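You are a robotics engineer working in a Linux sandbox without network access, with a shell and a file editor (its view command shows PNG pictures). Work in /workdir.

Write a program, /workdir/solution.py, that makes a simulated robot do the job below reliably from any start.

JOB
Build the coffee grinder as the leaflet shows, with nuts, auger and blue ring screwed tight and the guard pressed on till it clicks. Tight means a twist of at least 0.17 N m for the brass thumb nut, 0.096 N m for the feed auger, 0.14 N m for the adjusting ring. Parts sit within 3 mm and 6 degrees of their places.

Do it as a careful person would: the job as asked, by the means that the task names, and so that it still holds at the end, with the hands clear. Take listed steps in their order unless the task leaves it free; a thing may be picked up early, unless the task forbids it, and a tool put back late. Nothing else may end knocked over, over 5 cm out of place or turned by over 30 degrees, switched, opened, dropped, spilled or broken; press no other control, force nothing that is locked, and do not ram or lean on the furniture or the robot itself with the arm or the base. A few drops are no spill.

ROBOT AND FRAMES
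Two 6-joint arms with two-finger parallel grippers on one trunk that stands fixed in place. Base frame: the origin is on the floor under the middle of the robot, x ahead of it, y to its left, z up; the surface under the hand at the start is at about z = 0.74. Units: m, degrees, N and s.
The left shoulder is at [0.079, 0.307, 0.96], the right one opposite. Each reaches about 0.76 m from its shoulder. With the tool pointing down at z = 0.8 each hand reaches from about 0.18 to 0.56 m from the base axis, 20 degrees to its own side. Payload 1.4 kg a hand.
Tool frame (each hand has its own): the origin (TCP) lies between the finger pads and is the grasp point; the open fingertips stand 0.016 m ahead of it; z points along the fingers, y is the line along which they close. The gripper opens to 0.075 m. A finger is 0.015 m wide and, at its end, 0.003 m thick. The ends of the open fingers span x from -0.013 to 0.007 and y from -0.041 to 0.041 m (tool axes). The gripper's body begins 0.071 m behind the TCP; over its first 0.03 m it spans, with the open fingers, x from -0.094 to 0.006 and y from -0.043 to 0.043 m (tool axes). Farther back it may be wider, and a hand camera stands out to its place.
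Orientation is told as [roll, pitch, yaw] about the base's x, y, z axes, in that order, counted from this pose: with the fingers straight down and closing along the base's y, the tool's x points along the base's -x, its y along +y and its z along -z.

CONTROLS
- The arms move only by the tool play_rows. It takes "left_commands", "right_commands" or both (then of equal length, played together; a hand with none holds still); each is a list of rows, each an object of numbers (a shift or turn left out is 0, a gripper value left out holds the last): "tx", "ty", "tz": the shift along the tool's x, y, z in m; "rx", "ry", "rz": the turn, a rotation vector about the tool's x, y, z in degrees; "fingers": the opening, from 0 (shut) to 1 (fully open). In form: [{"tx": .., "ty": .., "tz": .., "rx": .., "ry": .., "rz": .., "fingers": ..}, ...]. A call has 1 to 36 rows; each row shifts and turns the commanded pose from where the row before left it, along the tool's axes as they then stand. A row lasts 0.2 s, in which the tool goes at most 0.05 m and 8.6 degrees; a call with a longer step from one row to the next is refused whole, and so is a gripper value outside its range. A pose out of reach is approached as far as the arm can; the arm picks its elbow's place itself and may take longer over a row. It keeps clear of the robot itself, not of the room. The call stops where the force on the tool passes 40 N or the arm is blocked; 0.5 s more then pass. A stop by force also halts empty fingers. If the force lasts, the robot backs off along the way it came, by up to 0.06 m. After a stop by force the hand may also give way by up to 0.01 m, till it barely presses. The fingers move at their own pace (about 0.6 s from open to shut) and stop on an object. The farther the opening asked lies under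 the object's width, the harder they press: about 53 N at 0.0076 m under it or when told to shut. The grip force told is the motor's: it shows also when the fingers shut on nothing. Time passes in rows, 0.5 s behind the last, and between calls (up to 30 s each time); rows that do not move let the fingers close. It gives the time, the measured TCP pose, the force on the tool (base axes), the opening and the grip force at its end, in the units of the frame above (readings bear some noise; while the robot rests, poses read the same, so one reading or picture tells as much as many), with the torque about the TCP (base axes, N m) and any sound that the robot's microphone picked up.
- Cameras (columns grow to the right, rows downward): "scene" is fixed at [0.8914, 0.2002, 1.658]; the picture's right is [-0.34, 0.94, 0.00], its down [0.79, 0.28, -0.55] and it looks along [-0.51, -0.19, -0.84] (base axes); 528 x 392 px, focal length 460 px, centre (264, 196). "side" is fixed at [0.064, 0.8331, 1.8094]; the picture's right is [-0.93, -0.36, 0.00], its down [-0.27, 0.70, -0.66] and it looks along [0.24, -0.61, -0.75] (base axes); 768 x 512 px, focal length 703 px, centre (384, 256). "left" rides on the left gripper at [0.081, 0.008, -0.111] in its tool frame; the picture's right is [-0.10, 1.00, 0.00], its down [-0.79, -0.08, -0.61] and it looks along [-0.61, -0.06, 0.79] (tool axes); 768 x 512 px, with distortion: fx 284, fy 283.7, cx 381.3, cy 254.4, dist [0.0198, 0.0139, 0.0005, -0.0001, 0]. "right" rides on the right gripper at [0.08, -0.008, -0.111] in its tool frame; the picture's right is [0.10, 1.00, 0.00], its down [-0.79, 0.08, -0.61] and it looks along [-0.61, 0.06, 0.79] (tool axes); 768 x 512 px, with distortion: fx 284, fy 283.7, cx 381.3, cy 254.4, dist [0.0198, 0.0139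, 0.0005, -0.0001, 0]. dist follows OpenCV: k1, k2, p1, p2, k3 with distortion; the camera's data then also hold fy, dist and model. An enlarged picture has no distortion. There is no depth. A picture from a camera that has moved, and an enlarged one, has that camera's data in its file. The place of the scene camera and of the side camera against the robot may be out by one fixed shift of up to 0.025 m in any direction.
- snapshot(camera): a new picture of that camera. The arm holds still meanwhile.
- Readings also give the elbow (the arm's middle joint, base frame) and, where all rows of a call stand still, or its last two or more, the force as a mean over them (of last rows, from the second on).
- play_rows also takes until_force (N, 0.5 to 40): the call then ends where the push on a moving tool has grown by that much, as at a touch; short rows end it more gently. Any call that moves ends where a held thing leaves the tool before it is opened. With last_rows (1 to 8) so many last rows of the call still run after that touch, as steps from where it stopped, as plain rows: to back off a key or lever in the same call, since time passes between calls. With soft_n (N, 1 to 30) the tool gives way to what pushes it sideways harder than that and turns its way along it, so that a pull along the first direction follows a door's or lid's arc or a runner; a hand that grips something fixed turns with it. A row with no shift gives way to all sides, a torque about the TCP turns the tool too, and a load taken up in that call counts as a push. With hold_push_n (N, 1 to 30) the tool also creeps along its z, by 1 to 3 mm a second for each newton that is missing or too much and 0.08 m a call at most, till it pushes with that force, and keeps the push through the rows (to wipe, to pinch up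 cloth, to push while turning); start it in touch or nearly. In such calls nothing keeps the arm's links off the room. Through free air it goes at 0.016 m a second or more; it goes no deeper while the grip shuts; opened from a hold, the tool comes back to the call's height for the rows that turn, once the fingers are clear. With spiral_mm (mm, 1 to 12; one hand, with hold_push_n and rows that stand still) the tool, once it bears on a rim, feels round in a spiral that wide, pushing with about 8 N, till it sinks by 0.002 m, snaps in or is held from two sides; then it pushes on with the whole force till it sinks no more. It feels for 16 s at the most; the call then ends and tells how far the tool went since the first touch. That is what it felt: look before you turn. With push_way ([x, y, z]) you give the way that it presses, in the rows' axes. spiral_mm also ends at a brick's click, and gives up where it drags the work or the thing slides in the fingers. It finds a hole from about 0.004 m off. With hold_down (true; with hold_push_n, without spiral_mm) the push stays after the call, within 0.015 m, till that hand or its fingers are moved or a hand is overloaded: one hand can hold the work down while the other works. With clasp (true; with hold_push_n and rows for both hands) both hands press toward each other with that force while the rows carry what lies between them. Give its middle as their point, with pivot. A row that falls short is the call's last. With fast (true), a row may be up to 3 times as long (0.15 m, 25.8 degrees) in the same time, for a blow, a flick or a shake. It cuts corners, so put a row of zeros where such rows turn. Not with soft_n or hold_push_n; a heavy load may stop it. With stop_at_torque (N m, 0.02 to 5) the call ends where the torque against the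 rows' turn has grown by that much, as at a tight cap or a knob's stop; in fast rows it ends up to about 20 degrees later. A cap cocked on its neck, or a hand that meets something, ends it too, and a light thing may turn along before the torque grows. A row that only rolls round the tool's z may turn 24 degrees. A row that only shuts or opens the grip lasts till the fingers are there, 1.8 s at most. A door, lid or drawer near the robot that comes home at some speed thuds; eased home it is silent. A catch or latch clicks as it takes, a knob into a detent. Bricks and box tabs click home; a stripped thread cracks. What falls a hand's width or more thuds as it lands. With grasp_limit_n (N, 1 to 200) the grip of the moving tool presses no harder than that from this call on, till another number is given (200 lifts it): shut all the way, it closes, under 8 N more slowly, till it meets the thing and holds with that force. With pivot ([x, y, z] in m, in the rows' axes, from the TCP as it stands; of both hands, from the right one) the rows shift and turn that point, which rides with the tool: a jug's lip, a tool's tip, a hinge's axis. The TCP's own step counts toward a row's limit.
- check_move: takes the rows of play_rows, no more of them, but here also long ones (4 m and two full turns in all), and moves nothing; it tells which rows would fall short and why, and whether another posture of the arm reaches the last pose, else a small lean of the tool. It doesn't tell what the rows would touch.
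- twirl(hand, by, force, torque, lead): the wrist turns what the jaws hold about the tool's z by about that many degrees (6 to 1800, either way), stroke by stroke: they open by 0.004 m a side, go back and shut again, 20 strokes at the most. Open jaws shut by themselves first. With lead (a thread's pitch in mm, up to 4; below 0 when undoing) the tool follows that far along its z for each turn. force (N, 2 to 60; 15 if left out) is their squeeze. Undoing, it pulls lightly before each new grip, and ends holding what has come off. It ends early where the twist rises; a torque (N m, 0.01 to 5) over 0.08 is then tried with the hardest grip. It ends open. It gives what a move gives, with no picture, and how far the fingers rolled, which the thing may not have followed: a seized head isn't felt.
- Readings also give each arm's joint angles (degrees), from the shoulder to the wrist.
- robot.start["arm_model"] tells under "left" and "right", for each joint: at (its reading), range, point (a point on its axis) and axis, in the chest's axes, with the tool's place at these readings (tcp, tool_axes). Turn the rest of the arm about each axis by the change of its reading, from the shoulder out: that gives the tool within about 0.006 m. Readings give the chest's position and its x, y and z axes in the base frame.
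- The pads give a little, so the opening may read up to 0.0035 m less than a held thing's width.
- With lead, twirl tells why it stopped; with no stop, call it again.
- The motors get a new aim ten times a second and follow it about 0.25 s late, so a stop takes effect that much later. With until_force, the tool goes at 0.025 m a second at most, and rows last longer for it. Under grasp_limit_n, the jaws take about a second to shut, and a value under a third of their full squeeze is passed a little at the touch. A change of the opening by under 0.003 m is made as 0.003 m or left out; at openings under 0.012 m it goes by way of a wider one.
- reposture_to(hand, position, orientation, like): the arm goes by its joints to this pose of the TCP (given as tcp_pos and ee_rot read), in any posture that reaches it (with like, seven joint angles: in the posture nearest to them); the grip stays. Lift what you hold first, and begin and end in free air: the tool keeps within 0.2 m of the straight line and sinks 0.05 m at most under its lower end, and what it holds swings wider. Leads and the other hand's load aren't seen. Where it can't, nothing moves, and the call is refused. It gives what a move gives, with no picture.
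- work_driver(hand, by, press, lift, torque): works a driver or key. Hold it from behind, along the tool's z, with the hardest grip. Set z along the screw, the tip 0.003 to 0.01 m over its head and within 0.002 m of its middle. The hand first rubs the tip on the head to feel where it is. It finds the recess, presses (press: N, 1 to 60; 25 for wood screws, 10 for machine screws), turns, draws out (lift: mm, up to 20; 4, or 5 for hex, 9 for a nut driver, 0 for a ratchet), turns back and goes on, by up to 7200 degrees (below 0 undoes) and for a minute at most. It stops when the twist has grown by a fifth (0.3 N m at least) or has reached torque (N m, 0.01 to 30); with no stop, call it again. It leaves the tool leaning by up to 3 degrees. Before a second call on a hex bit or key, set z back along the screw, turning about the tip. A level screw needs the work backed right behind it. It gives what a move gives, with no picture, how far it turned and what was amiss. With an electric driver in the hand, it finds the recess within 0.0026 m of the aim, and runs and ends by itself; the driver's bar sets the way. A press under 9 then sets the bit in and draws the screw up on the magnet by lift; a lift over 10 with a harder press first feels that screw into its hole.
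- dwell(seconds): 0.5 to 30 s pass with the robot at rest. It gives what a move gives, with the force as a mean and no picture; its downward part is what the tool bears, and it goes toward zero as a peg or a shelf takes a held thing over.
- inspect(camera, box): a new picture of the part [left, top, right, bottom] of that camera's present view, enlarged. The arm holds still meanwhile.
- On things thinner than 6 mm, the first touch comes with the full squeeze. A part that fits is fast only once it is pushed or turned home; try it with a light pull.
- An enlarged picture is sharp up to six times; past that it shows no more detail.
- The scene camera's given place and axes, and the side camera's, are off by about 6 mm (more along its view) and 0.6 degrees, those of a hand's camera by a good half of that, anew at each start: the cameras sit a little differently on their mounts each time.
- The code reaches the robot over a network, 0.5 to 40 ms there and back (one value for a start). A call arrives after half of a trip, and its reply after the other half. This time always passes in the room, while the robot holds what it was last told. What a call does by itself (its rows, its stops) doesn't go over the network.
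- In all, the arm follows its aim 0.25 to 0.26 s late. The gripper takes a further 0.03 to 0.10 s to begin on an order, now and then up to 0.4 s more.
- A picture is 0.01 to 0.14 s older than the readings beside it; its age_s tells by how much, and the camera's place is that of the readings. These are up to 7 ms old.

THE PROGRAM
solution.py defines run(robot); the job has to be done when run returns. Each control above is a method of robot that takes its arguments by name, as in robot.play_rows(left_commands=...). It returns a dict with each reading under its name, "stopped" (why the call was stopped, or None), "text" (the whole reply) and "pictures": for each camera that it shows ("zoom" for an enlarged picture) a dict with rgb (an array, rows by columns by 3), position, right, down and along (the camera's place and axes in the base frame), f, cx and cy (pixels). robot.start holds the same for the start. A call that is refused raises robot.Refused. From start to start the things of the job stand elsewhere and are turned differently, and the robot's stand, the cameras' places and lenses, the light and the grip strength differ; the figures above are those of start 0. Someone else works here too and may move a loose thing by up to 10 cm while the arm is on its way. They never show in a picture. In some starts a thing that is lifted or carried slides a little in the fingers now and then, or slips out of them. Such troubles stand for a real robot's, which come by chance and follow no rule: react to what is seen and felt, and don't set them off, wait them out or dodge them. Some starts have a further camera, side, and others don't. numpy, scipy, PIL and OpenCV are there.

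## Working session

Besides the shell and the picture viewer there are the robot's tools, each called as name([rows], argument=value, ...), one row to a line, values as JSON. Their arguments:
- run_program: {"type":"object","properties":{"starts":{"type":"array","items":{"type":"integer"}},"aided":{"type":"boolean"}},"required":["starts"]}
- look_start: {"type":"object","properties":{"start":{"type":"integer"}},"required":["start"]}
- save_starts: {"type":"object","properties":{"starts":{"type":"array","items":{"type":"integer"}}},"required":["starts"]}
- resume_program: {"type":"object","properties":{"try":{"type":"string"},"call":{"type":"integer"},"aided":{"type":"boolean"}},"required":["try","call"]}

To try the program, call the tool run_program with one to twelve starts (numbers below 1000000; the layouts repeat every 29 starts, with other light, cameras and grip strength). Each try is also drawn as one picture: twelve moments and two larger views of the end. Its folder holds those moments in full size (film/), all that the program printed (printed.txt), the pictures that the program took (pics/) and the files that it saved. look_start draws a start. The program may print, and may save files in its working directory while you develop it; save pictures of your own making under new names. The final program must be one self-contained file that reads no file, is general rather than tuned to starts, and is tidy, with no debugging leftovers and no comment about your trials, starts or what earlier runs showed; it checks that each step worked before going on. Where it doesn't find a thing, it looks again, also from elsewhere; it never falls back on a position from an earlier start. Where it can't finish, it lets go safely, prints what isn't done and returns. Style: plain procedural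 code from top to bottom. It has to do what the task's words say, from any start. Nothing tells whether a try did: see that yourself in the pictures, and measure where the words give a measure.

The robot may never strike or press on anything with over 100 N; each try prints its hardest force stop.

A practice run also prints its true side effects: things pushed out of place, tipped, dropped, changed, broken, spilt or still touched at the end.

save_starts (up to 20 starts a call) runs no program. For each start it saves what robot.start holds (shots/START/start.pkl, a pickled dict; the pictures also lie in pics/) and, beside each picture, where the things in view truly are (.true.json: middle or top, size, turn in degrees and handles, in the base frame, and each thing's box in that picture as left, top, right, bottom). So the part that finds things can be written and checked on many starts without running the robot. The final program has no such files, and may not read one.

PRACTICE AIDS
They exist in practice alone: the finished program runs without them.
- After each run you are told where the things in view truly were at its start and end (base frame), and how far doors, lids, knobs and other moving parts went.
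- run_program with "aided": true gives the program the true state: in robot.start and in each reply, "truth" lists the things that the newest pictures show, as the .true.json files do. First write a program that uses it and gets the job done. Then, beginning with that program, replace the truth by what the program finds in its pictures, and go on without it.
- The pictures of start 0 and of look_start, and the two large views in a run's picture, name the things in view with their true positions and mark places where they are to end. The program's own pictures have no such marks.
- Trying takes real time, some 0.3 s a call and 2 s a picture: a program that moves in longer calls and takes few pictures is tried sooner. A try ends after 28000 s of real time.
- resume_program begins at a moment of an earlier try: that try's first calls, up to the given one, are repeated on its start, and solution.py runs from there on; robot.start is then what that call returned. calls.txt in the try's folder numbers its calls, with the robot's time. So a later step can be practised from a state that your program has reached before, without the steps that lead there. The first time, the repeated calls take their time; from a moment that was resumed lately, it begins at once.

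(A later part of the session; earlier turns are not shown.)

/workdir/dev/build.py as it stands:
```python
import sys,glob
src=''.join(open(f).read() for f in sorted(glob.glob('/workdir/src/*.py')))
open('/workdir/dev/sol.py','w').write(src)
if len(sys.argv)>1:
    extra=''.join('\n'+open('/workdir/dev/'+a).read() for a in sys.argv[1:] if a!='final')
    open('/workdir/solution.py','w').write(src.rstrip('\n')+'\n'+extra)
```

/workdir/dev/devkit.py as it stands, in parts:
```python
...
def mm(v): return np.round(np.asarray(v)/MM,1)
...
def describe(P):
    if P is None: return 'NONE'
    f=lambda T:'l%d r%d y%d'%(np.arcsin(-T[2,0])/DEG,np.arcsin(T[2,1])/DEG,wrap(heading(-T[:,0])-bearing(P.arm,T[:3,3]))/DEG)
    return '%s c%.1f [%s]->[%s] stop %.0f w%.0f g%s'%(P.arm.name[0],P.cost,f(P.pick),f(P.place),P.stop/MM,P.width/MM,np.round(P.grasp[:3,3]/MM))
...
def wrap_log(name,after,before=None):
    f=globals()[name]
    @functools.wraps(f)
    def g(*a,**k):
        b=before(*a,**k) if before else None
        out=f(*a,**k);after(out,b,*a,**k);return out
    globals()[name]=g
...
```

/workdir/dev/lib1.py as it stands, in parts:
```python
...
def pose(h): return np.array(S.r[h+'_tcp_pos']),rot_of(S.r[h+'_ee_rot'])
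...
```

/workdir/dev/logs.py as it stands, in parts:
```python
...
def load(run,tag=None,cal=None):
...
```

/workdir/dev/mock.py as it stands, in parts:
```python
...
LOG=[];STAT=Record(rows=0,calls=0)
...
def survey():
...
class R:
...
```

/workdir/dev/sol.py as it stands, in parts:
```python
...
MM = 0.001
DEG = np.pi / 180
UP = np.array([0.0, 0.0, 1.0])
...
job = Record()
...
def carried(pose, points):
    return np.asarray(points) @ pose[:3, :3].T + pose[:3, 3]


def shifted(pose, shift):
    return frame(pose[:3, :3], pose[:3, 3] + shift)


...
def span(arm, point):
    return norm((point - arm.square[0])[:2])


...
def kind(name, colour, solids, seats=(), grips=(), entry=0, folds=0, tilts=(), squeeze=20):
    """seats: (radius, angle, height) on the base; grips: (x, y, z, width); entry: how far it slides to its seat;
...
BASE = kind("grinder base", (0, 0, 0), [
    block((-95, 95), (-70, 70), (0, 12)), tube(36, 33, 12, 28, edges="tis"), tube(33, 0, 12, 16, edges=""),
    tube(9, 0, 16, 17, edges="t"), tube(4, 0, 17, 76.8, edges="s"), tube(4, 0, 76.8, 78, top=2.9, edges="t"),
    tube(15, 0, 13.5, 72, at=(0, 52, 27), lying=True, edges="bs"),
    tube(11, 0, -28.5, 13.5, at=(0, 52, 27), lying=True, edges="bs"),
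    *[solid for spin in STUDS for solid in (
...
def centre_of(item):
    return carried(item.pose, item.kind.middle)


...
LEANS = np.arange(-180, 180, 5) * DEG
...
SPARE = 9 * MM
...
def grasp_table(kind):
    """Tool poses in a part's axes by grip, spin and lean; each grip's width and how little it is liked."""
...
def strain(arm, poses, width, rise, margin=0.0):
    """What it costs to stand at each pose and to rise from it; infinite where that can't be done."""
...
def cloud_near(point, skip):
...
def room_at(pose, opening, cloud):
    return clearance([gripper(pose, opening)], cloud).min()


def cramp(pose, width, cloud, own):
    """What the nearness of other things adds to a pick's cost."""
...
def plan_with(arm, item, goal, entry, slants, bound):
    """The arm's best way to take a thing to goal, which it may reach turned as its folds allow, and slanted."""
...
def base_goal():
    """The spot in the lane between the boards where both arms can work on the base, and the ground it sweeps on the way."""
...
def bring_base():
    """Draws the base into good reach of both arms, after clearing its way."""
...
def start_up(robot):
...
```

```bash
cd /workdir; cat dev/devkit.py dev/mock.py dev/t_a.py dev/x4.py dev/ed.py; cat /tmp/m1.txt
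```

```text
import pickle, time, sys, os, glob, json, functools, traceback
np.set_printoptions(precision=2,suppress=True,linewidth=170)
KINDS={k.name:k for k in [TRAY,BASE,PEG,REST]+LEAFLET}
def start_number(): return int(os.getcwd().split('start')[-1].split('_')[0])
TRUE=[]
class Proxy:
    def __init__(s,robot,calls=0): s.r=robot;s.calls=calls;s.Refused=robot.Refused;s.start=robot.start
    def __getattr__(s,name):
        def call(**k):
            out=getattr(s.r,name)(**k);s.calls+=1
            if out.get('truth'): TRUE[:]=out['truth']
            if 'clock' in out:
                odd=[l for l in out['text'].split('\n') if not any(l.startswith(w) for w in ('clock','left_','right_','chest'))and l.strip()]
                if out['stopped'] or any(w in out['text'] for w in ('click','thud','crack','reach','sound')): say('  !!',out['stopped'],*odd)
            return out
        return call
T0=time.time()
def say(*a): print('%d t%.0f r%.0f'%(job.robot.calls,job.reply['clock'],time.time()-T0),*a,flush=True)
class Pk(pickle.Pickler):
    def persistent_id(s,o):
        if isinstance(o,Record) and KINDS.get(getattr(o,'name',0)) is o: return ('kind',o.name)
        if isinstance(o,Proxy) or (isinstance(o,np.ndarray) and o.ndim>=2 and o.shape[:2]==(512,768)): return ('none',0)
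    def reducer_override(s,o):
        return (dict,(),None,None,iter([('__rec',1),*vars(o).items()])) if isinstance(o,Record) else NotImplemented
class Un(pickle.Unpickler):
    def persistent_load(s,p): return KINDS[p[1]] if p[0]=='kind' else None
def revive(o,memo):
    if id(o) in memo: return memo[id(o)]
    if isinstance(o,dict) and o.get('__rec'):
        r=memo[id(o)]=Record();vars(r).update({k:revive(v,memo) for k,v in o.items() if k!='__rec'});return r
    if isinstance(o,(list,tuple)): return type(o)(revive(v,memo) for v in o)
    if isinstance(o,dict): return {k:revive(v,memo) for k,v in o.items()}
    return o
def thaw(f): raw=Un(f).load();return revive(raw,{})
def checkpoint(tag=''):
    job.reply={k:v for k,v in job.reply.items() if k!='pictures'}
    with open('ck%d.pkl'%job.robot.calls,'wb') as f: Pk(f).dump(job)
    say('CHECKPOINT',tag)
def upgrade():
    for o,d in [(job,dict(clicked=False,base_lost=False,clutter=np.zeros((0,3))))]+[(a,dict(push=np.zeros(3),width=0.0)) for a in job.arms]+[(i,dict(clicked=False)) for i in job.things]:
        for k,v in d.items(): vars(o).setdefault(k,v)
    if hasattr(job,'fittings'): return
    job.boards.sort(key=lambda b:b.pose[1,3]);job.lost=[];job.searches=0;job.random=np.random.default_rng(1)
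    job.fittings=[thing(k,b.pose@frame(None,np.array([x,y,8])*MM)) for b,f in zip(job.boards,BOARD_FITTINGS) for k,x,y in f]
    for a in job.arms: a.lag=LAG.copy()
def restore(robot,run,call):
    vars(job).update(vars(thaw(open(f'/workdir/runs/{run}/ck{call}.pkl','rb'))));job.robot=Proxy(robot,call)
    upgrade()
    for a in job.arms: a.lag=a.lag if a.lag.ndim==2 else LAG.copy();anchor(a)
def mm(v): return np.round(np.asarray(v)/MM,1)
def rel(P,Q):
    e=inverse(Q)@P;return '%s tilt %.1f spin %.1f'%(mm(e[:3,3]),slant(e)/DEG,heading(e[:,0])/DEG)
def describe(P):
    if P is None: return 'NONE'
    f=lambda T:'l%d r%d y%d'%(np.arcsin(-T[2,0])/DEG,np.arcsin(T[2,1])/DEG,wrap(heading(-T[:,0])-bearing(P.arm,T[:3,3]))/DEG)
    return '%s c%.1f [%s]->[%s] stop %.0f w%.0f g%s'%(P.arm.name[0],P.cost,f(P.pick),f(P.place),P.stop/MM,P.width/MM,np.round(P.grasp[:3,3]/MM))
def state(a): return 'F %s T %s open %.1f grip %.0f'%(a.force,a.torque,a.opening/MM,job.reply[a.name+'_grip_force'])
def wrap_log(name,after,before=None):
    f=globals()[name]
    @functools.wraps(f)
    def g(*a,**k):
        b=before(*a,**k) if before else None
        out=f(*a,**k);after(out,b,*a,**k);return out
    globals()[name]=g
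def draw(view,groups,size=384):
    im=(255*(view.rgb/255.)**0.7).astype(np.uint8)
    for solids,cover,col in groups:
        p,w=outline(solids,view.pose[:3,3],1.2*MM,cover)
        for q in pixels_of(view,p): cv2.circle(im,tuple(np.int32(np.clip(q,-5000,5000)*16)),20,col,-1,cv2.LINE_AA,4)
    return im
RECENT=[]
def _view(out,b,*a,**k):
    out.call=job.robot.calls;RECENT.append(out);del RECENT[:-3]
wrap_log('make_view',_view)
def snap(tag,n,item,pose,others=True):
    views=RECENT[-n:];own=placed(item.kind.solids,pose);rest=solids_of([i for i in built() if i is not item]) if others else []
    hands=[gripper(hand_pose(a),a.opening) for a in job.arms] if others else []
    ims=[draw(v,[(own,rest+hands,(255,0,0))]+([(rest,own+hands,(0,255,255))] if rest else [])) for v in views]
    os.makedirs('ov',exist_ok=True);name='ov/%03d_%s_%s'%(job.robot.calls,tag,item.kind.name.replace(' ','')[-8:])
    cv2.imwrite(name+'.jpg',np.hstack(ims)[...,::-1],[1,88])
    with open(name+'.pkl','wb') as f: Pk(f).dump(Record(png=[cv2.imencode('.jpg',v.rgb,[1,97,cv2.IMWRITE_JPEG_SAMPLING_FACTOR,cv2.IMWRITE_JPEG_SAMPLING_FACTOR_444])[1] for v in views],views=views,item=item,pose=pose,things=job.things,arms=job.arms,boards=job.boards,base=job.base))
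def _study(out,b,item): say('study',item.kind.name,'%.2f'%out,'moved',mm(centre_of(item)-b),'at',mm(centre_of(item)),'tilt %.0f'%(slant(item.pose)/DEG));snap('study',2,item,item.pose,False)
wrap_log('study',_study,lambda item:centre_of(item))
def _held(out,b,arm):
    it=arm.held;say(' held %.2f'%out,'views',np.array([v.score for v in RECENT[-2:]]),'grasp change',mm(it.grasp[:3,3]-b[0][:3,3]),turn_vector(it.grasp[:3,:3]@b[0][:3,:3].T)/DEG,'base',rel(job.base.pose,b[1]));snap('held',2,it,hand_pose(arm)@it.grasp)
wrap_log('sight_held',_held,lambda arm:(arm.held.grasp.copy(),job.base.pose.copy()))
def _seated(out,b,arm,item,*a):
    s=min(item.kind.seats,key=lambda s:norm((s-item.seat)[:3,3]));say(' seated',item.kind.name,'h %.1f sc %.2f'%(out[0]/MM,out[1]),np.array([v.score for v in RECENT[-2:]]),rel(item.seat,s),true_rel(item));snap('seat',2,item,item.pose)
wrap_log('sight_seated',_seated)
def _settle(out,b,arm,goal,point,*a,**k):
    e=pose_error(goal@frame(None,point),hand_pose(arm)@frame(None,point));say('  settle %d moves'%(job.robot.calls-b[0]),'from',mm(b[1][:3]),'to %.1f'%out,mm(e[:3]),e[3:]/DEG)
wrap_log('settle',_settle,lambda arm,goal,point,*a,**k:(job.robot.calls,pose_error(goal@frame(None,point),hand_pose(arm)@frame(None,point))))
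def _sink(out,b,arm,point,depth,*a,**k): say('  sink',mm(depth),'went',mm(carried(hand_pose(arm),point)-b),state(arm))
wrap_log('sink',_sink,lambda arm,point,*a,**k:carried(hand_pose(arm),point))
wrap_log('set_fingers',lambda out,b,arm,o,*a,**k: o==0 and say('  shut',state(arm)))
wrap_log('take',lambda *a:0,lambda item,way:say('take',item.kind.name,describe(way),'to',np.int32(way.place[:3,3]/MM)))
wrap_log('on_pin',lambda out,b,arm:say('  on pin',out,[round(norm((chain(arm,m[4])[0]-chain(arm,MOVES[b][2][1])[0])[:2,3])/MM,1) for m in MOVES[b:]]),lambda arm:len(MOVES))
MOVES=[]
def _send(out,b,arm,aims,*a,**k): MOVES.append((job.robot.calls,arm.name,b,arm.aim.copy(),arm.joints.copy(),arm.force,arm.torque,arm.opening,arm.held and arm.held.kind.name))
wrap_log('send',_send,lambda arm,*a,**k:(arm.aim.copy(),arm.joints.copy()))
def finish(): pickle.dump(MOVES,open('moves.pkl','wb'))
def _survey(out,b):
    for a in job.arms: say(a.name,a.offset/DEG,turn_vector(a.stand[:3,:3])/DEG,'lag',(a.lag/DEG).ravel())
    say(*['%s %s t%d r%.2f;'%(i.kind.name,np.int32(centre_of(i)/MM),slant(i.pose)/DEG,getattr(i,'rating',0)) for i in job.things])
wrap_log('survey',_survey)

def true_rel(item,pose=None):
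    B=[t for t in TRUE if t['name']==BASE.name];T=[t for t in TRUE if t['name']==item.kind.name]
    if not B or not T: return ''
    b=frame(turn(UP*B[0]['yaw']*DEG),[*B[0]['centre'][:2],TABLE]);own=carried(inverse(job.base.pose),carried(item.pose if pose is None else pose,item.kind.middle))
    t=min(T,key=lambda t:norm(carried(inverse(b),t['centre'])-own));c=carried(inverse(b),t['centre'])
    return '| TRUE %s z %.0f-%.0f tilt %s yaw %.0f'%(mm(c[:2]),*(np.array(t['foot_top_z'])-TABLE)/MM,t['tilt'],wrap((t['yaw']-B[0]['yaw'])*DEG)/DEG)
def _follow(out,b,arm,path,*a,**k):
    if 'stop_at_torque' in k: say('  stroke',out,state(arm),'%.0f'%((arm.joints[5]-b)/DEG))
wrap_log('follow',_follow,lambda arm,*a,**k:arm.joints[5])
wrap_log('tighten',lambda out,b,arm,*a:say('  tighten',out,'steps',[(round((m[3]-m[4])[5]/DEG,1),float(m[6][2])) for m in MOVES[b+1:-2]]),lambda *a:len(MOVES))
wrap_log('let_go',lambda out,b,arm,*a:say('  let go at z %.1f'%((out.pose[2,3]-job.base.pose[2,3])/MM),b),lambda arm,*a:state(arm))

def _entered(out,b,arm,n): say('  entered',out,mm((hand_pose(arm)@arm.held.grasp-seat_of(arm.held.kind,n))[:3,3]),'entry',mm(arm.held.kind.entry))
wrap_log('has_entered',_entered)
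def _glide(out,b,arm,goal,*a,**k):
    if 'push' in k: e=pose_error(hand_pose(arm),goal);say('  push',k['push'],state(arm),'off',mm(e[:3]),e[3:]/DEG,'z',mm(hand_pose(arm)[2,3]-TABLE))
wrap_log('glide',_glide)
wrap_log('stroke_plan',lambda o,b,item,low: say('screw %s %s run %d lean %d'%(item.kind.name,o.arm.name[0],len(o.poses)*5,180-slant(o.poses[0])/DEG)))
wrap_log('press_plan',lambda o,b,item,*a: say('press %s %s lean %d'%(item.kind.name,o[0].name[0],180-slant(o[1])/DEG)))
wrap_log('base_goal',lambda o,b: say('base %s goal %s'%(mm(job.base.pose[:2,3]),None if o[0] is None else (mm(o[0][:2]),mm(beside_boards(o[0]))))))
def _sb(out,b): say('study base',mm(job.base.pose[:3,3]),'%.0f'%(heading(job.base.pose[:,0])/DEG),rel(job.base.pose,b));snap('base',2,job.base,job.base.pose,False)
wrap_log('study_base',_sb,lambda:job.base.pose.copy())
wrap_log('search',lambda o,b,k:say('SEARCH',k.name,*['%s %s t%d r%.2f;'%(i.kind.name,np.int32(centre_of(i)/MM),slant(i.pose)/DEG,getattr(i,'rating',0)) for i in loose()]))
wrap_log('fit_part',lambda o,b,kind,n:checkpoint(kind.name+' cpu %.0f'%time.process_time()))
wrap_log('survey',lambda o,b:checkpoint('survey cpu %.0f'%time.process_time()))
wrap_log('bring_base',lambda o,b:checkpoint('base'))
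class Timeout(BaseException): pass
LIMIT=9e9
def traced(name):
    f=globals()[name]
    def g(*a):
        if time.time()-T0>LIMIT: raise Timeout()
        try: return f(*a)
        except Failed as e: say('FAILED',e,'@','<'.join(x.name for x in traceback.extract_tb(e.__traceback__)[::-1] if x.name!='g'));raise
        except Exception: traceback.print_exc(file=sys.stdout);raise
    globals()[name]=g
for n in ('fit_part','bring_base','survey','recover'): traced(n)
_start_up=start_up
def start_up(robot): _start_up(robot if isinstance(robot,Proxy) else Proxy(robot))
"""The whole job on layouts from truth with an ideal robot and ideal vision; reports plans and near collisions."""
import sys; sys.path.insert(0,'/workdir/dev')
exec(open('/workdir/dev/sol.py').read()+open('/workdir/dev/devkit.py').read().split('RECENT=[]')[0])
import vis0
truth=lambda s: vis0.truth(s%29)
BOARDS=pickle.load(open('/workdir/dev/cache/boards.pkl','rb'))
LOG=[];STAT=Record(rows=0,calls=0)
def true_pose(t):
    k=KINDS[t['name']];R=turn(UP*t['yaw']*DEG);p=np.array(t['centre'])-UP*t['size'][2]/2
    if k is CHAMBER: p+=R@[0,.0045,0]
    if k is CARRIER: p-=R@[0,.0095,0]
    return frame(R,p)
def survey():
    s=job.layout;rng=np.random.default_rng(s);job.boards=[thing(TRAY,b) for b in BOARDS[s%29]];job.things=[job.base]
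    job.cells=grid((0.14,-0.62),(0.84,0.72),4*MM,BOARD)
    job.table=np.uint8(carried(inverse(job.boards[1].pose),job.cells)[...,0]>-0.21)
    job.fittings=[thing(k,b.pose@frame(None,np.array([x,y,8])*MM)) for b,f in zip(job.boards,BOARD_FITTINGS) for k,x,y in f]
    for t in truth(s):
        k=KINDS[t['name']];P=true_pose(t)
        if k is BASE: job.base.pose=P;continue
        if t['tilt']>2:
            tilt=t['tilt']*DEG;R=turn(UP*t['yaw']*DEG)@turn([0,tilt,0])
            c=np.array(t['centre']);g=unit(np.array([beside_boards(c+d)-beside_boards(c-d) for d in np.eye(3)*0.002])*[1,1,0])
            if t['tilt']>85: c+=g*(k.height/2+rng.uniform(1,5)*MM-beside_boards(c));g=turn(UP*rng.uniform(-20,20)*DEG)@g
            R=turn(unit(cross(UP,g))*tilt);P=frame(R,c-R@k.middle)
            if t['tilt']<85:
                for e in np.arange(-30,30)*MM:
                    Q=shifted(P,g*(e-beside_boards(c)));pts=carried(Q,k.hull)
                    if (pts[beside_boards(pts)<0,2]>BOARD-1.5*MM).all(): P=Q;break
        else:
            c=P[:3,3];g=unit(np.array([beside_boards(c+d)-beside_boards(c-d) for d in np.eye(3)*0.002])*[1,1,0])
            if P[2,3]>BOARD-2*MM: P=shifted(P,-g*max(beside_boards(c)+2*MM,0))
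            else: P=shifted(P,g*max(k.radius-beside_boards(c),0))
        job.things.append(thing(k,P))
    for _ in range(999):
        p=carried(job.boards[0].pose,[*rng.uniform(-.11,.11,2),.008])
        if all(flat_length(centre_of(i)-p)>i.kind.radius+0.04 for i in job.things): break
    job.things.append(thing(GUARD,frame(None,p)))
    job.clutter=np.zeros((0,3))
    for a in job.arms: park(a)
def anchor(arm): pass
def caller(): return '<'.join(f.name for f in traceback.extract_stack()[-3:-8:-1] if f.name not in ('follow','persist','run','<module>','main'))
def send(arm,aims,opening=None,pace=1,**o):
    STAT.rows+=len(aims);STAT.calls+=1;who=caller();worst=(1,)
    if opening is not None: arm.opening=max(opening,job.width if opening==0 else 0)
    ff=jacobian(carried(hand_pose(arm),UP*TIP),*chain(arm,true_joints(arm))[1:])[:3].T@arm.push/STIFFNESS
    for aim in aims:
        aim=aim-ff
        j=np.clip(arm.joints,aim-arm.lag[1],aim+arm.lag[0]);arm.play=np.clip(arm.play+j-arm.joints,-PLAY,PLAY);arm.joints=j
        if os.environ.get('NOCHECK') or not any(w in who for w in ('travel','rise','take','withdraw')) : continue
        h=hand_pose(arm);solids=[gripper(h,arm.opening)]+(placed(arm.held.kind.solids,h@arm.held.grasp) if arm.held else [])
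        for it in things():
            if flat_length(centre_of(it)-h[:3,3])<0.22+it.kind.radius and not (it is job.target and 'travel' not in who):
                worst=min(worst,(clearance(solids,carried(it.pose,it.kind.hull[::3])).min(),it.kind.name))
        worst=min(worst,(arms_apart(arm,true_joints(arm),true_joints(other(arm)))-0.06,'other arm'))
        pts=carried(h,gripper_corners(arm.opening));worst=min(worst,((pts[:,2]-ground_height(pts)).min()+1*MM,'ground'))
    if worst[0]<(0 if 'travel' not in who else 3*MM): LOG.append('   NEAR %.1f %s %s'%(worst[0]/MM,worst[1],who))
    arm.aim=aims[-1].copy();job.clicked='press' in who
    return 'stop_at_torque' in o
look_at=lambda arm,points,border=12: None
slid=lambda solids,pose,*a,**k: pose
fit=lambda solids,pose,*a,**k: Record(pose=pose,score=0.6,count=100)
recognise=lambda item,views: 0.6
def study_base():
    views_round(job.base.pose[:3,3]+UP*0.03,0.13,0.16)
    if job.base_lost: job.base.pose=frame(turn(UP*job.random.uniform(-150,-30)*DEG),job.base.pose[:3,3])
    job.base_lost=False
sight_held=lambda arm: 0.6
has_entered=lambda arm,n: True
tighten=lambda *a: True
def sight_seated(arm,item,seat,expected,highest):
    spin=heading((inverse(seat)@item.pose)[:,0])*bool(item.kind.folds);item.pose=seat@frame(turn(UP*spin));item.seat=inverse(job.base.pose)@item.pose
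    return 0.0,0.6
def search(kind): LOG.append('   SEARCH');job.base_lost=False
def _take(item,way):
    job.width,job.target=way.width,item;who=caller()
    LOG.append('%s %s t%d %s'%('stage' if 'stage' in who else 'take ',item.kind.name[-8:],slant(item.pose)/DEG,describe(way)))
wrap_log('take',lambda *a:0,_take)
wrap_log('stroke_plan',lambda o,b,item,low: LOG.append('screw %s %s run %d lean %d'%(item.kind.name[-8:],o.arm.name[0],len(o.poses)*5,180-slant(o.poses[0])/DEG)))
wrap_log('press_plan',lambda o,b,item,*a: LOG.append('press %s %s lean %d'%(item.kind.name[-8:],o[0].name[0],180-slant(o[1])/DEG)))
wrap_log('base_goal',lambda o,b: LOG.append('base %s goal %s'%(mm(job.base.pose[:2,3]),None if o[0] is None else (mm(o[0][:2]),mm(beside_boards(o[0]))))))
class R:
    class Refused(Exception): pass
def main(s):
    R.start=pickle.load(open(f'/workdir/shots/{s%29}/start.pkl','rb'));job.layout=s;job.target=None;LOG.clear();STAT.rows=STAT.calls=0;t=time.process_time()
    globals()['print']=lambda *a,**k: LOG.append(' '.join(map(str,a)))
    f=fit_part
    def g(*a):
        try: return f(*a)
        except Failed as e: LOG.append('   @'+'<'.join(x.name for x in traceback.extract_tb(e.__traceback__)[::-1] if x.name!='g'));raise
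    globals()['fit_part']=g
    run(R)
    globals()['fit_part']=f
    del globals()['print']
    open(f'/tmp/mock{s}.txt','w').write('\n'.join(LOG)+'\n')
    costs=[(float(l.split(' c')[-1].split()[0]),l) for l in LOG if l.startswith('take ')]
    print(s,LOG[0],'stagings',sum(l.startswith('stage') for l in LOG),'rows',STAT.rows,'cpu %.0f'%(time.process_time()-t),LOG[-1])
    for l in LOG[:-1]:
        if l.startswith(('   ','Try','Not')): print(l)
    for c,l in costs:
        if c>8: print('    ',l)
    sys.stdout.flush()
if __name__=='__main__':
    for s in map(int,sys.argv[1:]): main(s)
from mock import *
R.start=pickle.load(open('/workdir/shots/1/start.pkl','rb'));job.layout=1;job.target=None
start_up(R);survey();goal,zone=base_goal();item=job.base;G=shifted(item.pose,(goal-item.pose[:3,3])*[1,1,0])
table,widths,dislike=grasp_table(BASE)
for arm in job.arms:
    c=strain(arm,item.pose@table[0],widths[0],0.03);own=carried(item.pose,BASE.hull);around=cloud_near(centre_of(item),item)
    print(arm.name,np.isfinite(c).sum())
    for k in np.argsort(c.ravel())[:400:25]:
        i=np.unravel_index(k,c.shape);P=(item.pose@table[0])[i]
        print(i[0]*5,LEANS[i[1]]/DEG,'%.1f'%c[i],mm(room_at(P,0.017,own)),mm(room_at(P,0.017,around)),strain(arm,(G@table[0])[i][None],0.008,0.02,3*DEG),stop_height((G@table[0])[i],0.008,cloud_near(goal,item),-0.003))
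def run(robot):
    global LIMIT
    LIMIT=2400
    restore(robot,'023_start28',693)
    try:
        for kind,n in ((RING,0),(GASKET,0),(GUARD,0)):
            try: fit_part(kind,n)
            except Failed:
                recover();checkpoint('failed')
                if kind is RING: break
    except BaseException: traceback.print_exc(file=sys.stdout)
    finish()
def sub(p,a,b):
    p='/workdir/'+p;s=open(p).read();assert a in s,(p,a);open(p,'w').write(s.replace(a,b))
def cut(p,a,b,new):
    p='/workdir/'+p;s=open(p).read();i=s.index(a);j=s.index(b,i) if b else len(s);open(p,'w').write(s[:i]+new+s[j:])
def add(p,t): open('/workdir/'+p,'a').write(t)
3 base [510.  -4.] goal (array([392.,  12.]), np.float64(137.3)) stagings 0 rows 1935 cpu 23 The grinder is built.
     take  t spring t90 l c14.7 [l-24 r2 y-115]->[l64 r0 y-1] stop 0 w10 g[11. -0. 19.]
     take  t spring t90 r c12.8 [l-24 r1 y-78]->[l64 r0 y1] stop 0 w10 g[11. -0. 19.]
```

```bash
cd /workdir; cat src/32_solid.py; python3 dev/build.py; cd dev; cat > t_a.py <<'E'
from mock import *
R.start=pickle.load(open('/workdir/shots/1/start.pkl','rb'));job.layout=1;job.target=None
start_up(R);survey();goal,zone=base_goal();item=job.base;G=shifted(item.pose,(goal-item.pose[:3,3])*[1,1,0])
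table,widths,dislike=grasp_table(BASE)
print(item.pose[:3,3],goal,[span(a,item.pose[:3,3]) for a in job.arms],centre_of(item))
for arm in job.arms:
    c=strain(arm,item.pose@table[0],widths[0],0.03);own=carried(item.pose,BASE.hull);around=cloud_near(centre_of(item),item)
    print(arm.name,np.isfinite(c).sum())
    for k in np.argsort(c.ravel())[:400:50]:
        i=np.unravel_index(k,c.shape);P=(item.pose@table[0])[i]
        print(i[0]*5,LEANS[i[1]]/DEG,'%.1f'%c[i],cramp(P,0.008,around,own),[mm(room_at(shifted(P,UP*r),0.008+s,own)) for r,s in ((0, SPARE), (0, 2 * MM), (8 * MM, SPARE), (22 * MM, SPARE))])
    print(describe(plan_with(arm,item,G,0,(0,),np.inf)))
E
python3 t_a.py
```

```text
# ---------------------------------------------------------------- solids and their edges (sizes in mm)

def tube(radius, bore, low, high, top=None, at=(0, 0, 0), spin=0, lying=False, edges="tbis"):
    """edges names those worth looking for: top, bottom, inner top, under side of the bore, sides."""
    axes = turn(UP * spin * DEG) @ turn([0, 90 * DEG * lying, 0])
    return Record(pose=frame(axes, turn(UP * spin * DEG) @ at * MM), shape="round", radius=radius * MM,
                  top=(top or radius) * MM, bore=bore * MM, low=low * MM, high=high * MM, edges=edges)


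def block(x, y, z, spin=0, edges="tbs"):
    box = np.array([x, y, z], float) * MM
    half = (box[:, 1] - box[:, 0]) / 2
    return Record(pose=frame(turn(UP * spin * DEG)) @ frame(None, box.mean(1)), shape="box", half=half,
                  low=-half[2], high=half[2], edges=edges)


def wire(a, b):
    a, b = np.array(a) * MM, np.array(b) * MM
    return Record(pose=frame(turn(swing(UP, b - a)), a), shape="round", radius=1e-6, top=1e-6, bore=0, low=0,
                  high=norm(b - a), edges="s")


def coil(radius, thickness, low, high, pitch):
    return Record(pose=np.eye(4), shape="coil", radius=radius * MM, half=thickness / 2 * MM, low=low * MM,
                  high=high * MM, pitch=pitch * MM)


def coil_line(solid, spacing):
    z = np.arange(solid.low, solid.high, solid.pitch * spacing / (2 * np.pi * solid.radius))
    cos, sin = np.cos(2 * np.pi * z / solid.pitch), np.sin(2 * np.pi * z / solid.pitch)
    return (np.column_stack([solid.radius * cos, solid.radius * sin, z]),
            unit(np.column_stack([-sin, cos, 0 * z + solid.pitch / (2 * np.pi * solid.radius)])))


def gripper(pose, opening):
    return Record(pose=pose, shape="gripper", opening=float(opening))


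def gripper_gap(x, y, z, opening):
    back, side = TIP - z, np.abs(y) - opening / 2
    thick = 2 * MM + 0.17 * back + 0.28 * np.maximum(back - 28 * MM, 0)
    finger = np.max([-back, back - 75 * MM, -side, side - thick, x - 6.5 * MM, -0.73 * (x + 6 * MM + 0.93 * back)], 0)
    body = np.max([z + 55 * MM, x - 7 * MM, -94 * MM - x, np.abs(y) - 48 * MM], 0)
    camera = np.sqrt((x - 87 * MM) ** 2 + y * y + (z + 120 * MM) ** 2) - 32 * MM
    return np.minimum(np.minimum(finger, body), camera)


def gripper_corners(opening):
    side = opening / MM / 2
    half = [(6.5, side + 2, 15.5), (-6, side + 2, 15.5), (-32, side + 7, -12), (-71, side + 27, -55),
            (7, side + 27, -55), (-94, 48, -55), (-94, 48, -100), (100, 22, -95), (118, 15, -115), (72, 22, -90)]
    return np.concatenate([half, np.array(half) * [1, -1, 1]]) * MM


def placed(solids, pose):
    return [altered(solid, pose=pose @ solid.pose) for solid in solids]


def clearance(solids, points):
    """About how far the points lie outside the solids."""
    rows = np.ones((4, np.size(points) // 3), np.float32)
    rows[:3] = np.reshape(points, (-1, 3)).T
    gap = np.full(rows.shape[1], np.inf, np.float32)
    for solid in solids:
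        x, y, z = np.float32(inverse(solid.pose)[:3]) @ rows
        if solid.shape == "gripper":
            gap = np.minimum(gap, gripper_gap(x, y, z, solid.opening))
            continue
        if solid.shape == "coil":
            wound = z - wrap(z - np.arctan2(y, x) * (solid.pitch / 2 / np.pi), solid.pitch)
            gap = np.minimum(gap, np.hypot(np.hypot(x, y) - solid.radius, z - wound.clip(solid.low, solid.high)) - solid.half)
            continue
        if solid.shape == "round":
            out, radius = np.sqrt(x * x + y * y), solid.radius
            if solid.top != radius:
                radius = radius + (solid.top - radius) * np.clip((z - solid.low) / (solid.high - solid.low), 0, 1)
            beside = np.maximum(out - radius, solid.bore - out) if solid.bore else out - radius
        else:
            beside = np.maximum(np.abs(x) - float(solid.half[0]), np.abs(y) - float(solid.half[1]))
        gap = np.minimum(gap, np.maximum(beside, np.maximum(float(solid.low) - z, z - float(solid.high))))
    return gap.reshape(np.shape(points)[:-1])


def stretch(a, b, spacing):
    a, b = np.array(a, float), np.array(b, float)
    count = max(1, round(norm(b - a) / spacing))
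    return np.stack([a + (np.arange(count)[:, None] + 0.5) / count * (b - a), np.tile(unit(b - a), (count, 1))], 1)


def circle(radius, height, spacing):
    angles = np.linspace(0, 2 * np.pi, max(8, round(2 * np.pi * radius / spacing)), endpoint=False)
    cos, sin, zero = np.cos(angles), np.sin(angles), 0 * angles
    return np.array([[radius * cos, radius * sin, zero + height], [-sin, cos, zero]]).transpose(2, 0, 1)


def solid_edges(solid, eye, spacing):
    found = []
    if solid.shape == "coil":
        points, ways = coil_line(solid, spacing)
        aside = unit(cross(ways, eye - points)) * solid.half
        found = [np.stack([points + side * aside, ways], 1) for side in (-1, 1)]
    elif solid.shape == "round":
        for key, radius, height in (("t", solid.top, solid.high), ("b", solid.radius, solid.low),
                                    ("i", solid.bore, solid.high), ("u", solid.bore, solid.low)):
            if key in solid.edges and radius:
                found.append(circle(radius, height, spacing))
        seen = solid.radius + (solid.top - solid.radius) * (eye[2] - solid.low) / (solid.high - solid.low)
        if "s" in solid.edges and abs(seen) < np.hypot(eye[0], eye[1]):
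            for side in (-1, 1):
                way = level(heading(eye) + side * np.arccos(seen / np.hypot(eye[0], eye[1])))
                found.append(stretch(way * solid.radius + UP * solid.low, way * solid.top + UP * solid.high, spacing))
    else:
        corners = np.array([[1, 1, 1], [-1, 1, 1], [-1, -1, 1], [1, -1, 1]]) * solid.half
        for a, b in zip(corners, np.roll(corners, 1, 0)):
            under = [1, 1, -1]
            for key, ends in (("t", (a, b)), ("b", (a * under, b * under)), ("s", (a, a * under))):
                if key in solid.edges:
                    found.append(stretch(*ends, spacing))
    return np.concatenate(found + [np.zeros((0, 2, 3))])


def skin(solid):
    """Points all over a solid's walls and top."""
    rings, step = [], 3.5 * MM
    if solid.shape == "coil":
        points = coil_line(solid, step)[0]
        return points + unit(points * [1, 1, 0]) * solid.half
    for share in np.linspace(0, 1, 2 + int((solid.high - solid.low) / (9 * MM))):
        z = solid.low + share * (solid.high - solid.low)
        if solid.shape == "round":
            radii = [solid.radius + share * (solid.top - solid.radius), solid.bore]
            if share == 1:
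                radii += list(np.arange(solid.bore + step, solid.top - step / 2, step))
            rings += [circle(radius, z, step) for radius in radii if radius]
        else:
            corners = np.array([[1, 1, 0], [-1, 1, 0], [-1, -1, 0], [1, -1, 0]]) * solid.half + UP * z
            rings += [stretch(a, b, step) for a, b in zip(corners, np.roll(corners, 1, 0))]
            if share == 1:
                rings += [stretch((-solid.half[0], y, z), (solid.half[0], y, z), step)
                          for y in np.arange(step - solid.half[1], solid.half[1] - step / 2, step)]
    return np.concatenate(rings)[:, 0]


def outline(solids, eye, spacing, cover=()):
    """Points and directions of the edges that can be seen from eye."""
    found = []
    for solid in solids:
        edges = solid_edges(solid, (eye - solid.pose[:3, 3]) @ solid.pose[:3, :3], spacing) @ solid.pose[:3, :3].T
        edges[:, 0] += solid.pose[:3, 3]
        found.append(edges)
    edges = np.concatenate(found)
    reach = 0.2 if cover else min(0.1, norm(np.ptp(edges[:, 0], axis=0)))
    steps = np.cumsum(0.6 + 12 * np.linspace(0, 1, 44) ** 2) * MM
    sight = eye - edges[:, :1]
    rays = edges[:, :1] + unit(sight) * np.minimum(steps[steps < reach], np.sqrt(dot(sight, sight)) - 0.05)[..., None]
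    edges = edges[clearance([*solids, *cover], rays).min(1) > -0.2 * MM]
    return edges[:, 0], edges[:, 1]
[0.568 0.041 0.74 ] [0.436 0.052 0.74 ] [0.6118373966994826, 0.5702148717808051] [0.568 0.041 0.779]
right 112
310 35.0 3.1 0.28798455 [np.float32(4.5), np.float32(1.0), np.float32(4.5), np.float32(4.5)]
335 50.0 5.6 0.24769704 [np.float32(4.7), np.float32(1.2), np.float32(4.7), np.float32(4.7)]
0 55.0 9.0 0.2909059 [np.float32(4.5), np.float32(1.0), np.float32(4.5), np.float32(4.5)]
0 -90.0 inf inf [np.float32(-31.5), np.float32(-31.5), np.float32(-31.5), np.float32(-29.0)]
10 -80.0 inf inf [np.float32(-27.5), np.float32(-27.5), np.float32(-26.1), np.float32(-14.3)]
15 -25.0 inf 0.2656454 [np.float32(4.6), np.float32(1.1), np.float32(4.6), np.float32(4.6)]
20 -55.0 inf inf [np.float32(-6.9), np.float32(-6.9), np.float32(-0.1), np.float32(4.7)]
20 35.0 inf 0.24770196 [np.float32(4.7), np.float32(1.2), np.float32(4.7), np.float32(4.7)]
r c6.1 [l35 r0 y3]->[l35 r0 y-6] stop 0 w8 g[32.  0. 54.]
left 208
250 29.999999999999996 1.5 0.24770196 [np.float32(4.7), np.float32(1.2), np.float32(4.7), np.float32(4.7)]
240 40.0 3.8 0.2656507 [np.float32(4.6), np.float32(1.1), np.float32(4.6), np.float32(4.6)]
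295 40.0 5.6 0.24769954 [np.float32(4.7), np.float32(1.2), np.float32(4.7), np.float32(4.7)]
280 59.99999999999999 7.6 0.27936617 [np.float32(4.6), np.float32(1.1), np.float32(4.6), np.float32(4.6)]
5 -50.0 12.4 inf [np.float32(0.1), np.float32(-1.0), np.float32(4.5), np.float32(4.5)]
0 -90.0 inf inf [np.float32(-31.5), np.float32(-31.5), np.float32(-31.5), np.float32(-29.0)]
15 40.0 inf 0.2656454 [np.float32(4.6), np.float32(1.1), np.float32(4.6), np.float32(4.6)]
20 90.0 inf inf [np.float32(4.7), np.float32(1.2), np.float32(3.2), np.float32(-4.4)]
l c2.8 [l24 r0 y0]->[l24 r0 y5] stop 0 w8 g[23. -0. 58.]
```

```bash
cd /workdir/dev; head -8 /tmp/mock1.txt; cat > t_a.py <<'E'
from mock import *
R.start=pickle.load(open('/workdir/shots/1/start.pkl','rb'));job.layout=1;job.target=None
import mock
mock.wrap_log('plan_staging',lambda o,b,item,*a:print('staging',item.kind.name,mm(centre_of(item)),describe(o)))
mock.wrap_log('plan',lambda o,b,item,*a,**k:print('  plan',item.kind.name,mm(a[0][:3,3]),describe(o)))
start_up(R);survey();bring_base();print(LOG)
E
python3 t_a.py
```

```text
base [568.  41.] goal (array([436.,  52.]), np.float64(136.4))
take  ive gear t0 l c6.7 [l29 r0 y-2]->[l29 r0 y0] stop 0 w20 g[ 8.  0. 24.]
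stage  chamber t0 l c9.8 [l-10 r0 y117]->[l-10 r0 y-73] stop 0 w5 g[31.  0. 52.]
take   chamber t0 l c5.4 [l30 r0 y-18]->[l29 r0 y19] stop 0 w60 g[11. -0. 28.]
stage humb nut t0 r c1.4 [l10 r0 y-2]->[l10 r0 y-1] stop 0 w24 g[ 2. -0. 20.]
take  humb nut t0 l c2.8 [l25 r0 y2]->[l24 r0 y2] stop 0 w24 g[ 4.  0. 20.]
screw humb nut l run 115 lean 25
Trying again: a move is out of the left arm's reach
  plan feed auger [412. 268. 748.] l c14.2 [l-34 r2 y-50]->[l45 r0 y0] stop 0 w18 g[11.  0. 20.]
  plan feed auger [ 420. -180.  748.] l c14.1 [l-34 r2 y-50]->[l45 r0 y-1] stop 0 w18 g[11.  0. 20.]
  plan feed auger [ 412. -108.  748.] l c14.0 [l-34 r2 y-50]->[l45 r0 y0] stop 0 w18 g[11.  0. 20.]
staging feed auger [413.  176.1 749. ] l c14.2 [l-34 r2 y-50]->[l45 r0 y0] stop 0 w18 g[11.  0. 20.]
  plan grinder base [436.  52. 740.] l c2.8 [l24 r0 y0]->[l24 r0 y5] stop 0 w8 g[23. -0. 58.]
['base [568.  41.] goal (array([436.,  52.]), np.float64(136.4))', 'stage ed auger t90 l c14.2 [l-34 r2 y-50]->[l45 r0 y0] stop 0 w18 g[11.  0. 20.]', 'take  der base t0 l c2.8 [l24 r0 y0]->[l24 r0 y5] stop 0 w8 g[23. -0. 58.]']
```

```bash
cd /workdir; ls runs | tail -5; ls runs/024*; ls runs/024*/film; grep -n "press\|push\|seated finger" runs/024*/printed.txt | tail -40 | cut -c1-220; tail -5 runs/024*/calls.txt | cut -c1-300
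```

```text
021_start28
021_start8
022_start28
023_start28
024_start28
calls.txt
ck737.pkl
ck808.pkl
film
film.png
moves.pkl
ov
pics
printed.txt
solution.py
00_708s.png
01_747s.png
02_832s.png
03_876s.png
04_972s.png
05_1024s.png
06_1137s.png
07_1199s.png
08_1330s.png
09_1401s.png
10_1553s.png
11_1555s.png
40:793 t1330 r1707 press hopper gasket l lean 15
43:801 t1348 r1748   push [-0.   -0.   -5.33] F [0.  0.1 3.7] T [0.03 0.04 0.05] open 40.0 grip 0 off [1.2 0.  1. ] [-0.16 -0.2   0.19] z 111.2
44:802 t1349 r1759   push [ -0.    -0.   -10.67] F [ 1.2 -1.   7.7] T [ 0.02  0.03 -0.02] open 40.0 grip 0 off [ 0.5  0.3 -0.1] [-0.11 -0.1   0.19] z 110.1
45:803 t1350 r1771   push [ -0.  -0. -16.] F [ 0.2 -0.7 11. ] T [ 0.04 -0.02  0.01] open 40.0 grip 0 off [0.2 0.5 0.5] [-0.08 -0.02  0.19] z 109.6
85:926 t1534 r2474  seated finger guard h 1.8 sc 0.40 [0.45 0.5 ] [-0.7  1.2  3. ] tilt 1.1 spin -120.5 | TRUE [0. 0.] z 91-115 tilt 0 yaw 67
86:926 t1534 r2475 press finger guard l lean 15
87:929 t1538 r2482  seated finger guard h 1.7 sc 0.43 [0.45 0.48] [-0.8  1.   3. ] tilt 1.4 spin -120.4 | TRUE [0. 0.] z 91-115 tilt 0 yaw 67
89:933 t1546 r2507   push [-0.  -0.  -5.5] F [0.6 0.5 3.6] T [0.01 0.01 0.02] open 46.0 grip 0 off [-1.6  0.7 -0.1] [ 0.04  0.33 -0.08] z 116.5
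90:934 t1547 r2515   push [ -0.  -0. -11.] F [ 0.7 -0.3  8.8] T [0.01 0.04 0.02] open 46.0 grip 0 off [-1.8  0.8  0. ] [ 0.06  0.35 -0.1 ] z 115.5
91:935 t1548 r2523   push [ -0.   -0.  -16.5] F [-0.2  0.3 12. ] T [ 0.01 -0.01 -0.02] open 46.0 grip 0 off [-2.3  1.  -0.2] [ 0.    0.23 -0.1 ] z 114.3
92:936 t1549 r2532   push [ -0.  -0. -22.] F [-0.7  0.7 16.2] T [ 0.01  0.01 -0.01] open 46.0 grip 0 off [-2.7  1.2 -0.1] [ 0.2   0.69 -0.1 ] z 113.2
93:937 t1550 r2540   push [ -0.   -0.  -27.5] F [ 0.5 -1.  18.5] T [0.03 0.01 0.03] open 46.0 grip 0 off [-3.   1.3  0.2] [ 0.09  0.43 -0.1 ] z 112.3
94:938 t1552 r2547   push [ -0.  -0. -33.] F [-0.4  1.3 23.1] T [ 0.    0.03 -0.03] open 46.0 grip 0 off [-4.   1.8 -1.5] [ 0.26  0.8  -0.11] z 109.9
95:943 t1555 r2567  seated finger guard h 0.7 sc 0.41 [0.46 0.51] [-0.6  1.   2. ] tilt 1.1 spin -120.4 | TRUE [0. 0.] z 90-114 tilt 0 yaw 68
939 1552.9 s play_rows
940 1554.0 s play_rows
941 1555.0 s play_rows
942 1555.0 s inspect
943 1555.1 s inspect
```

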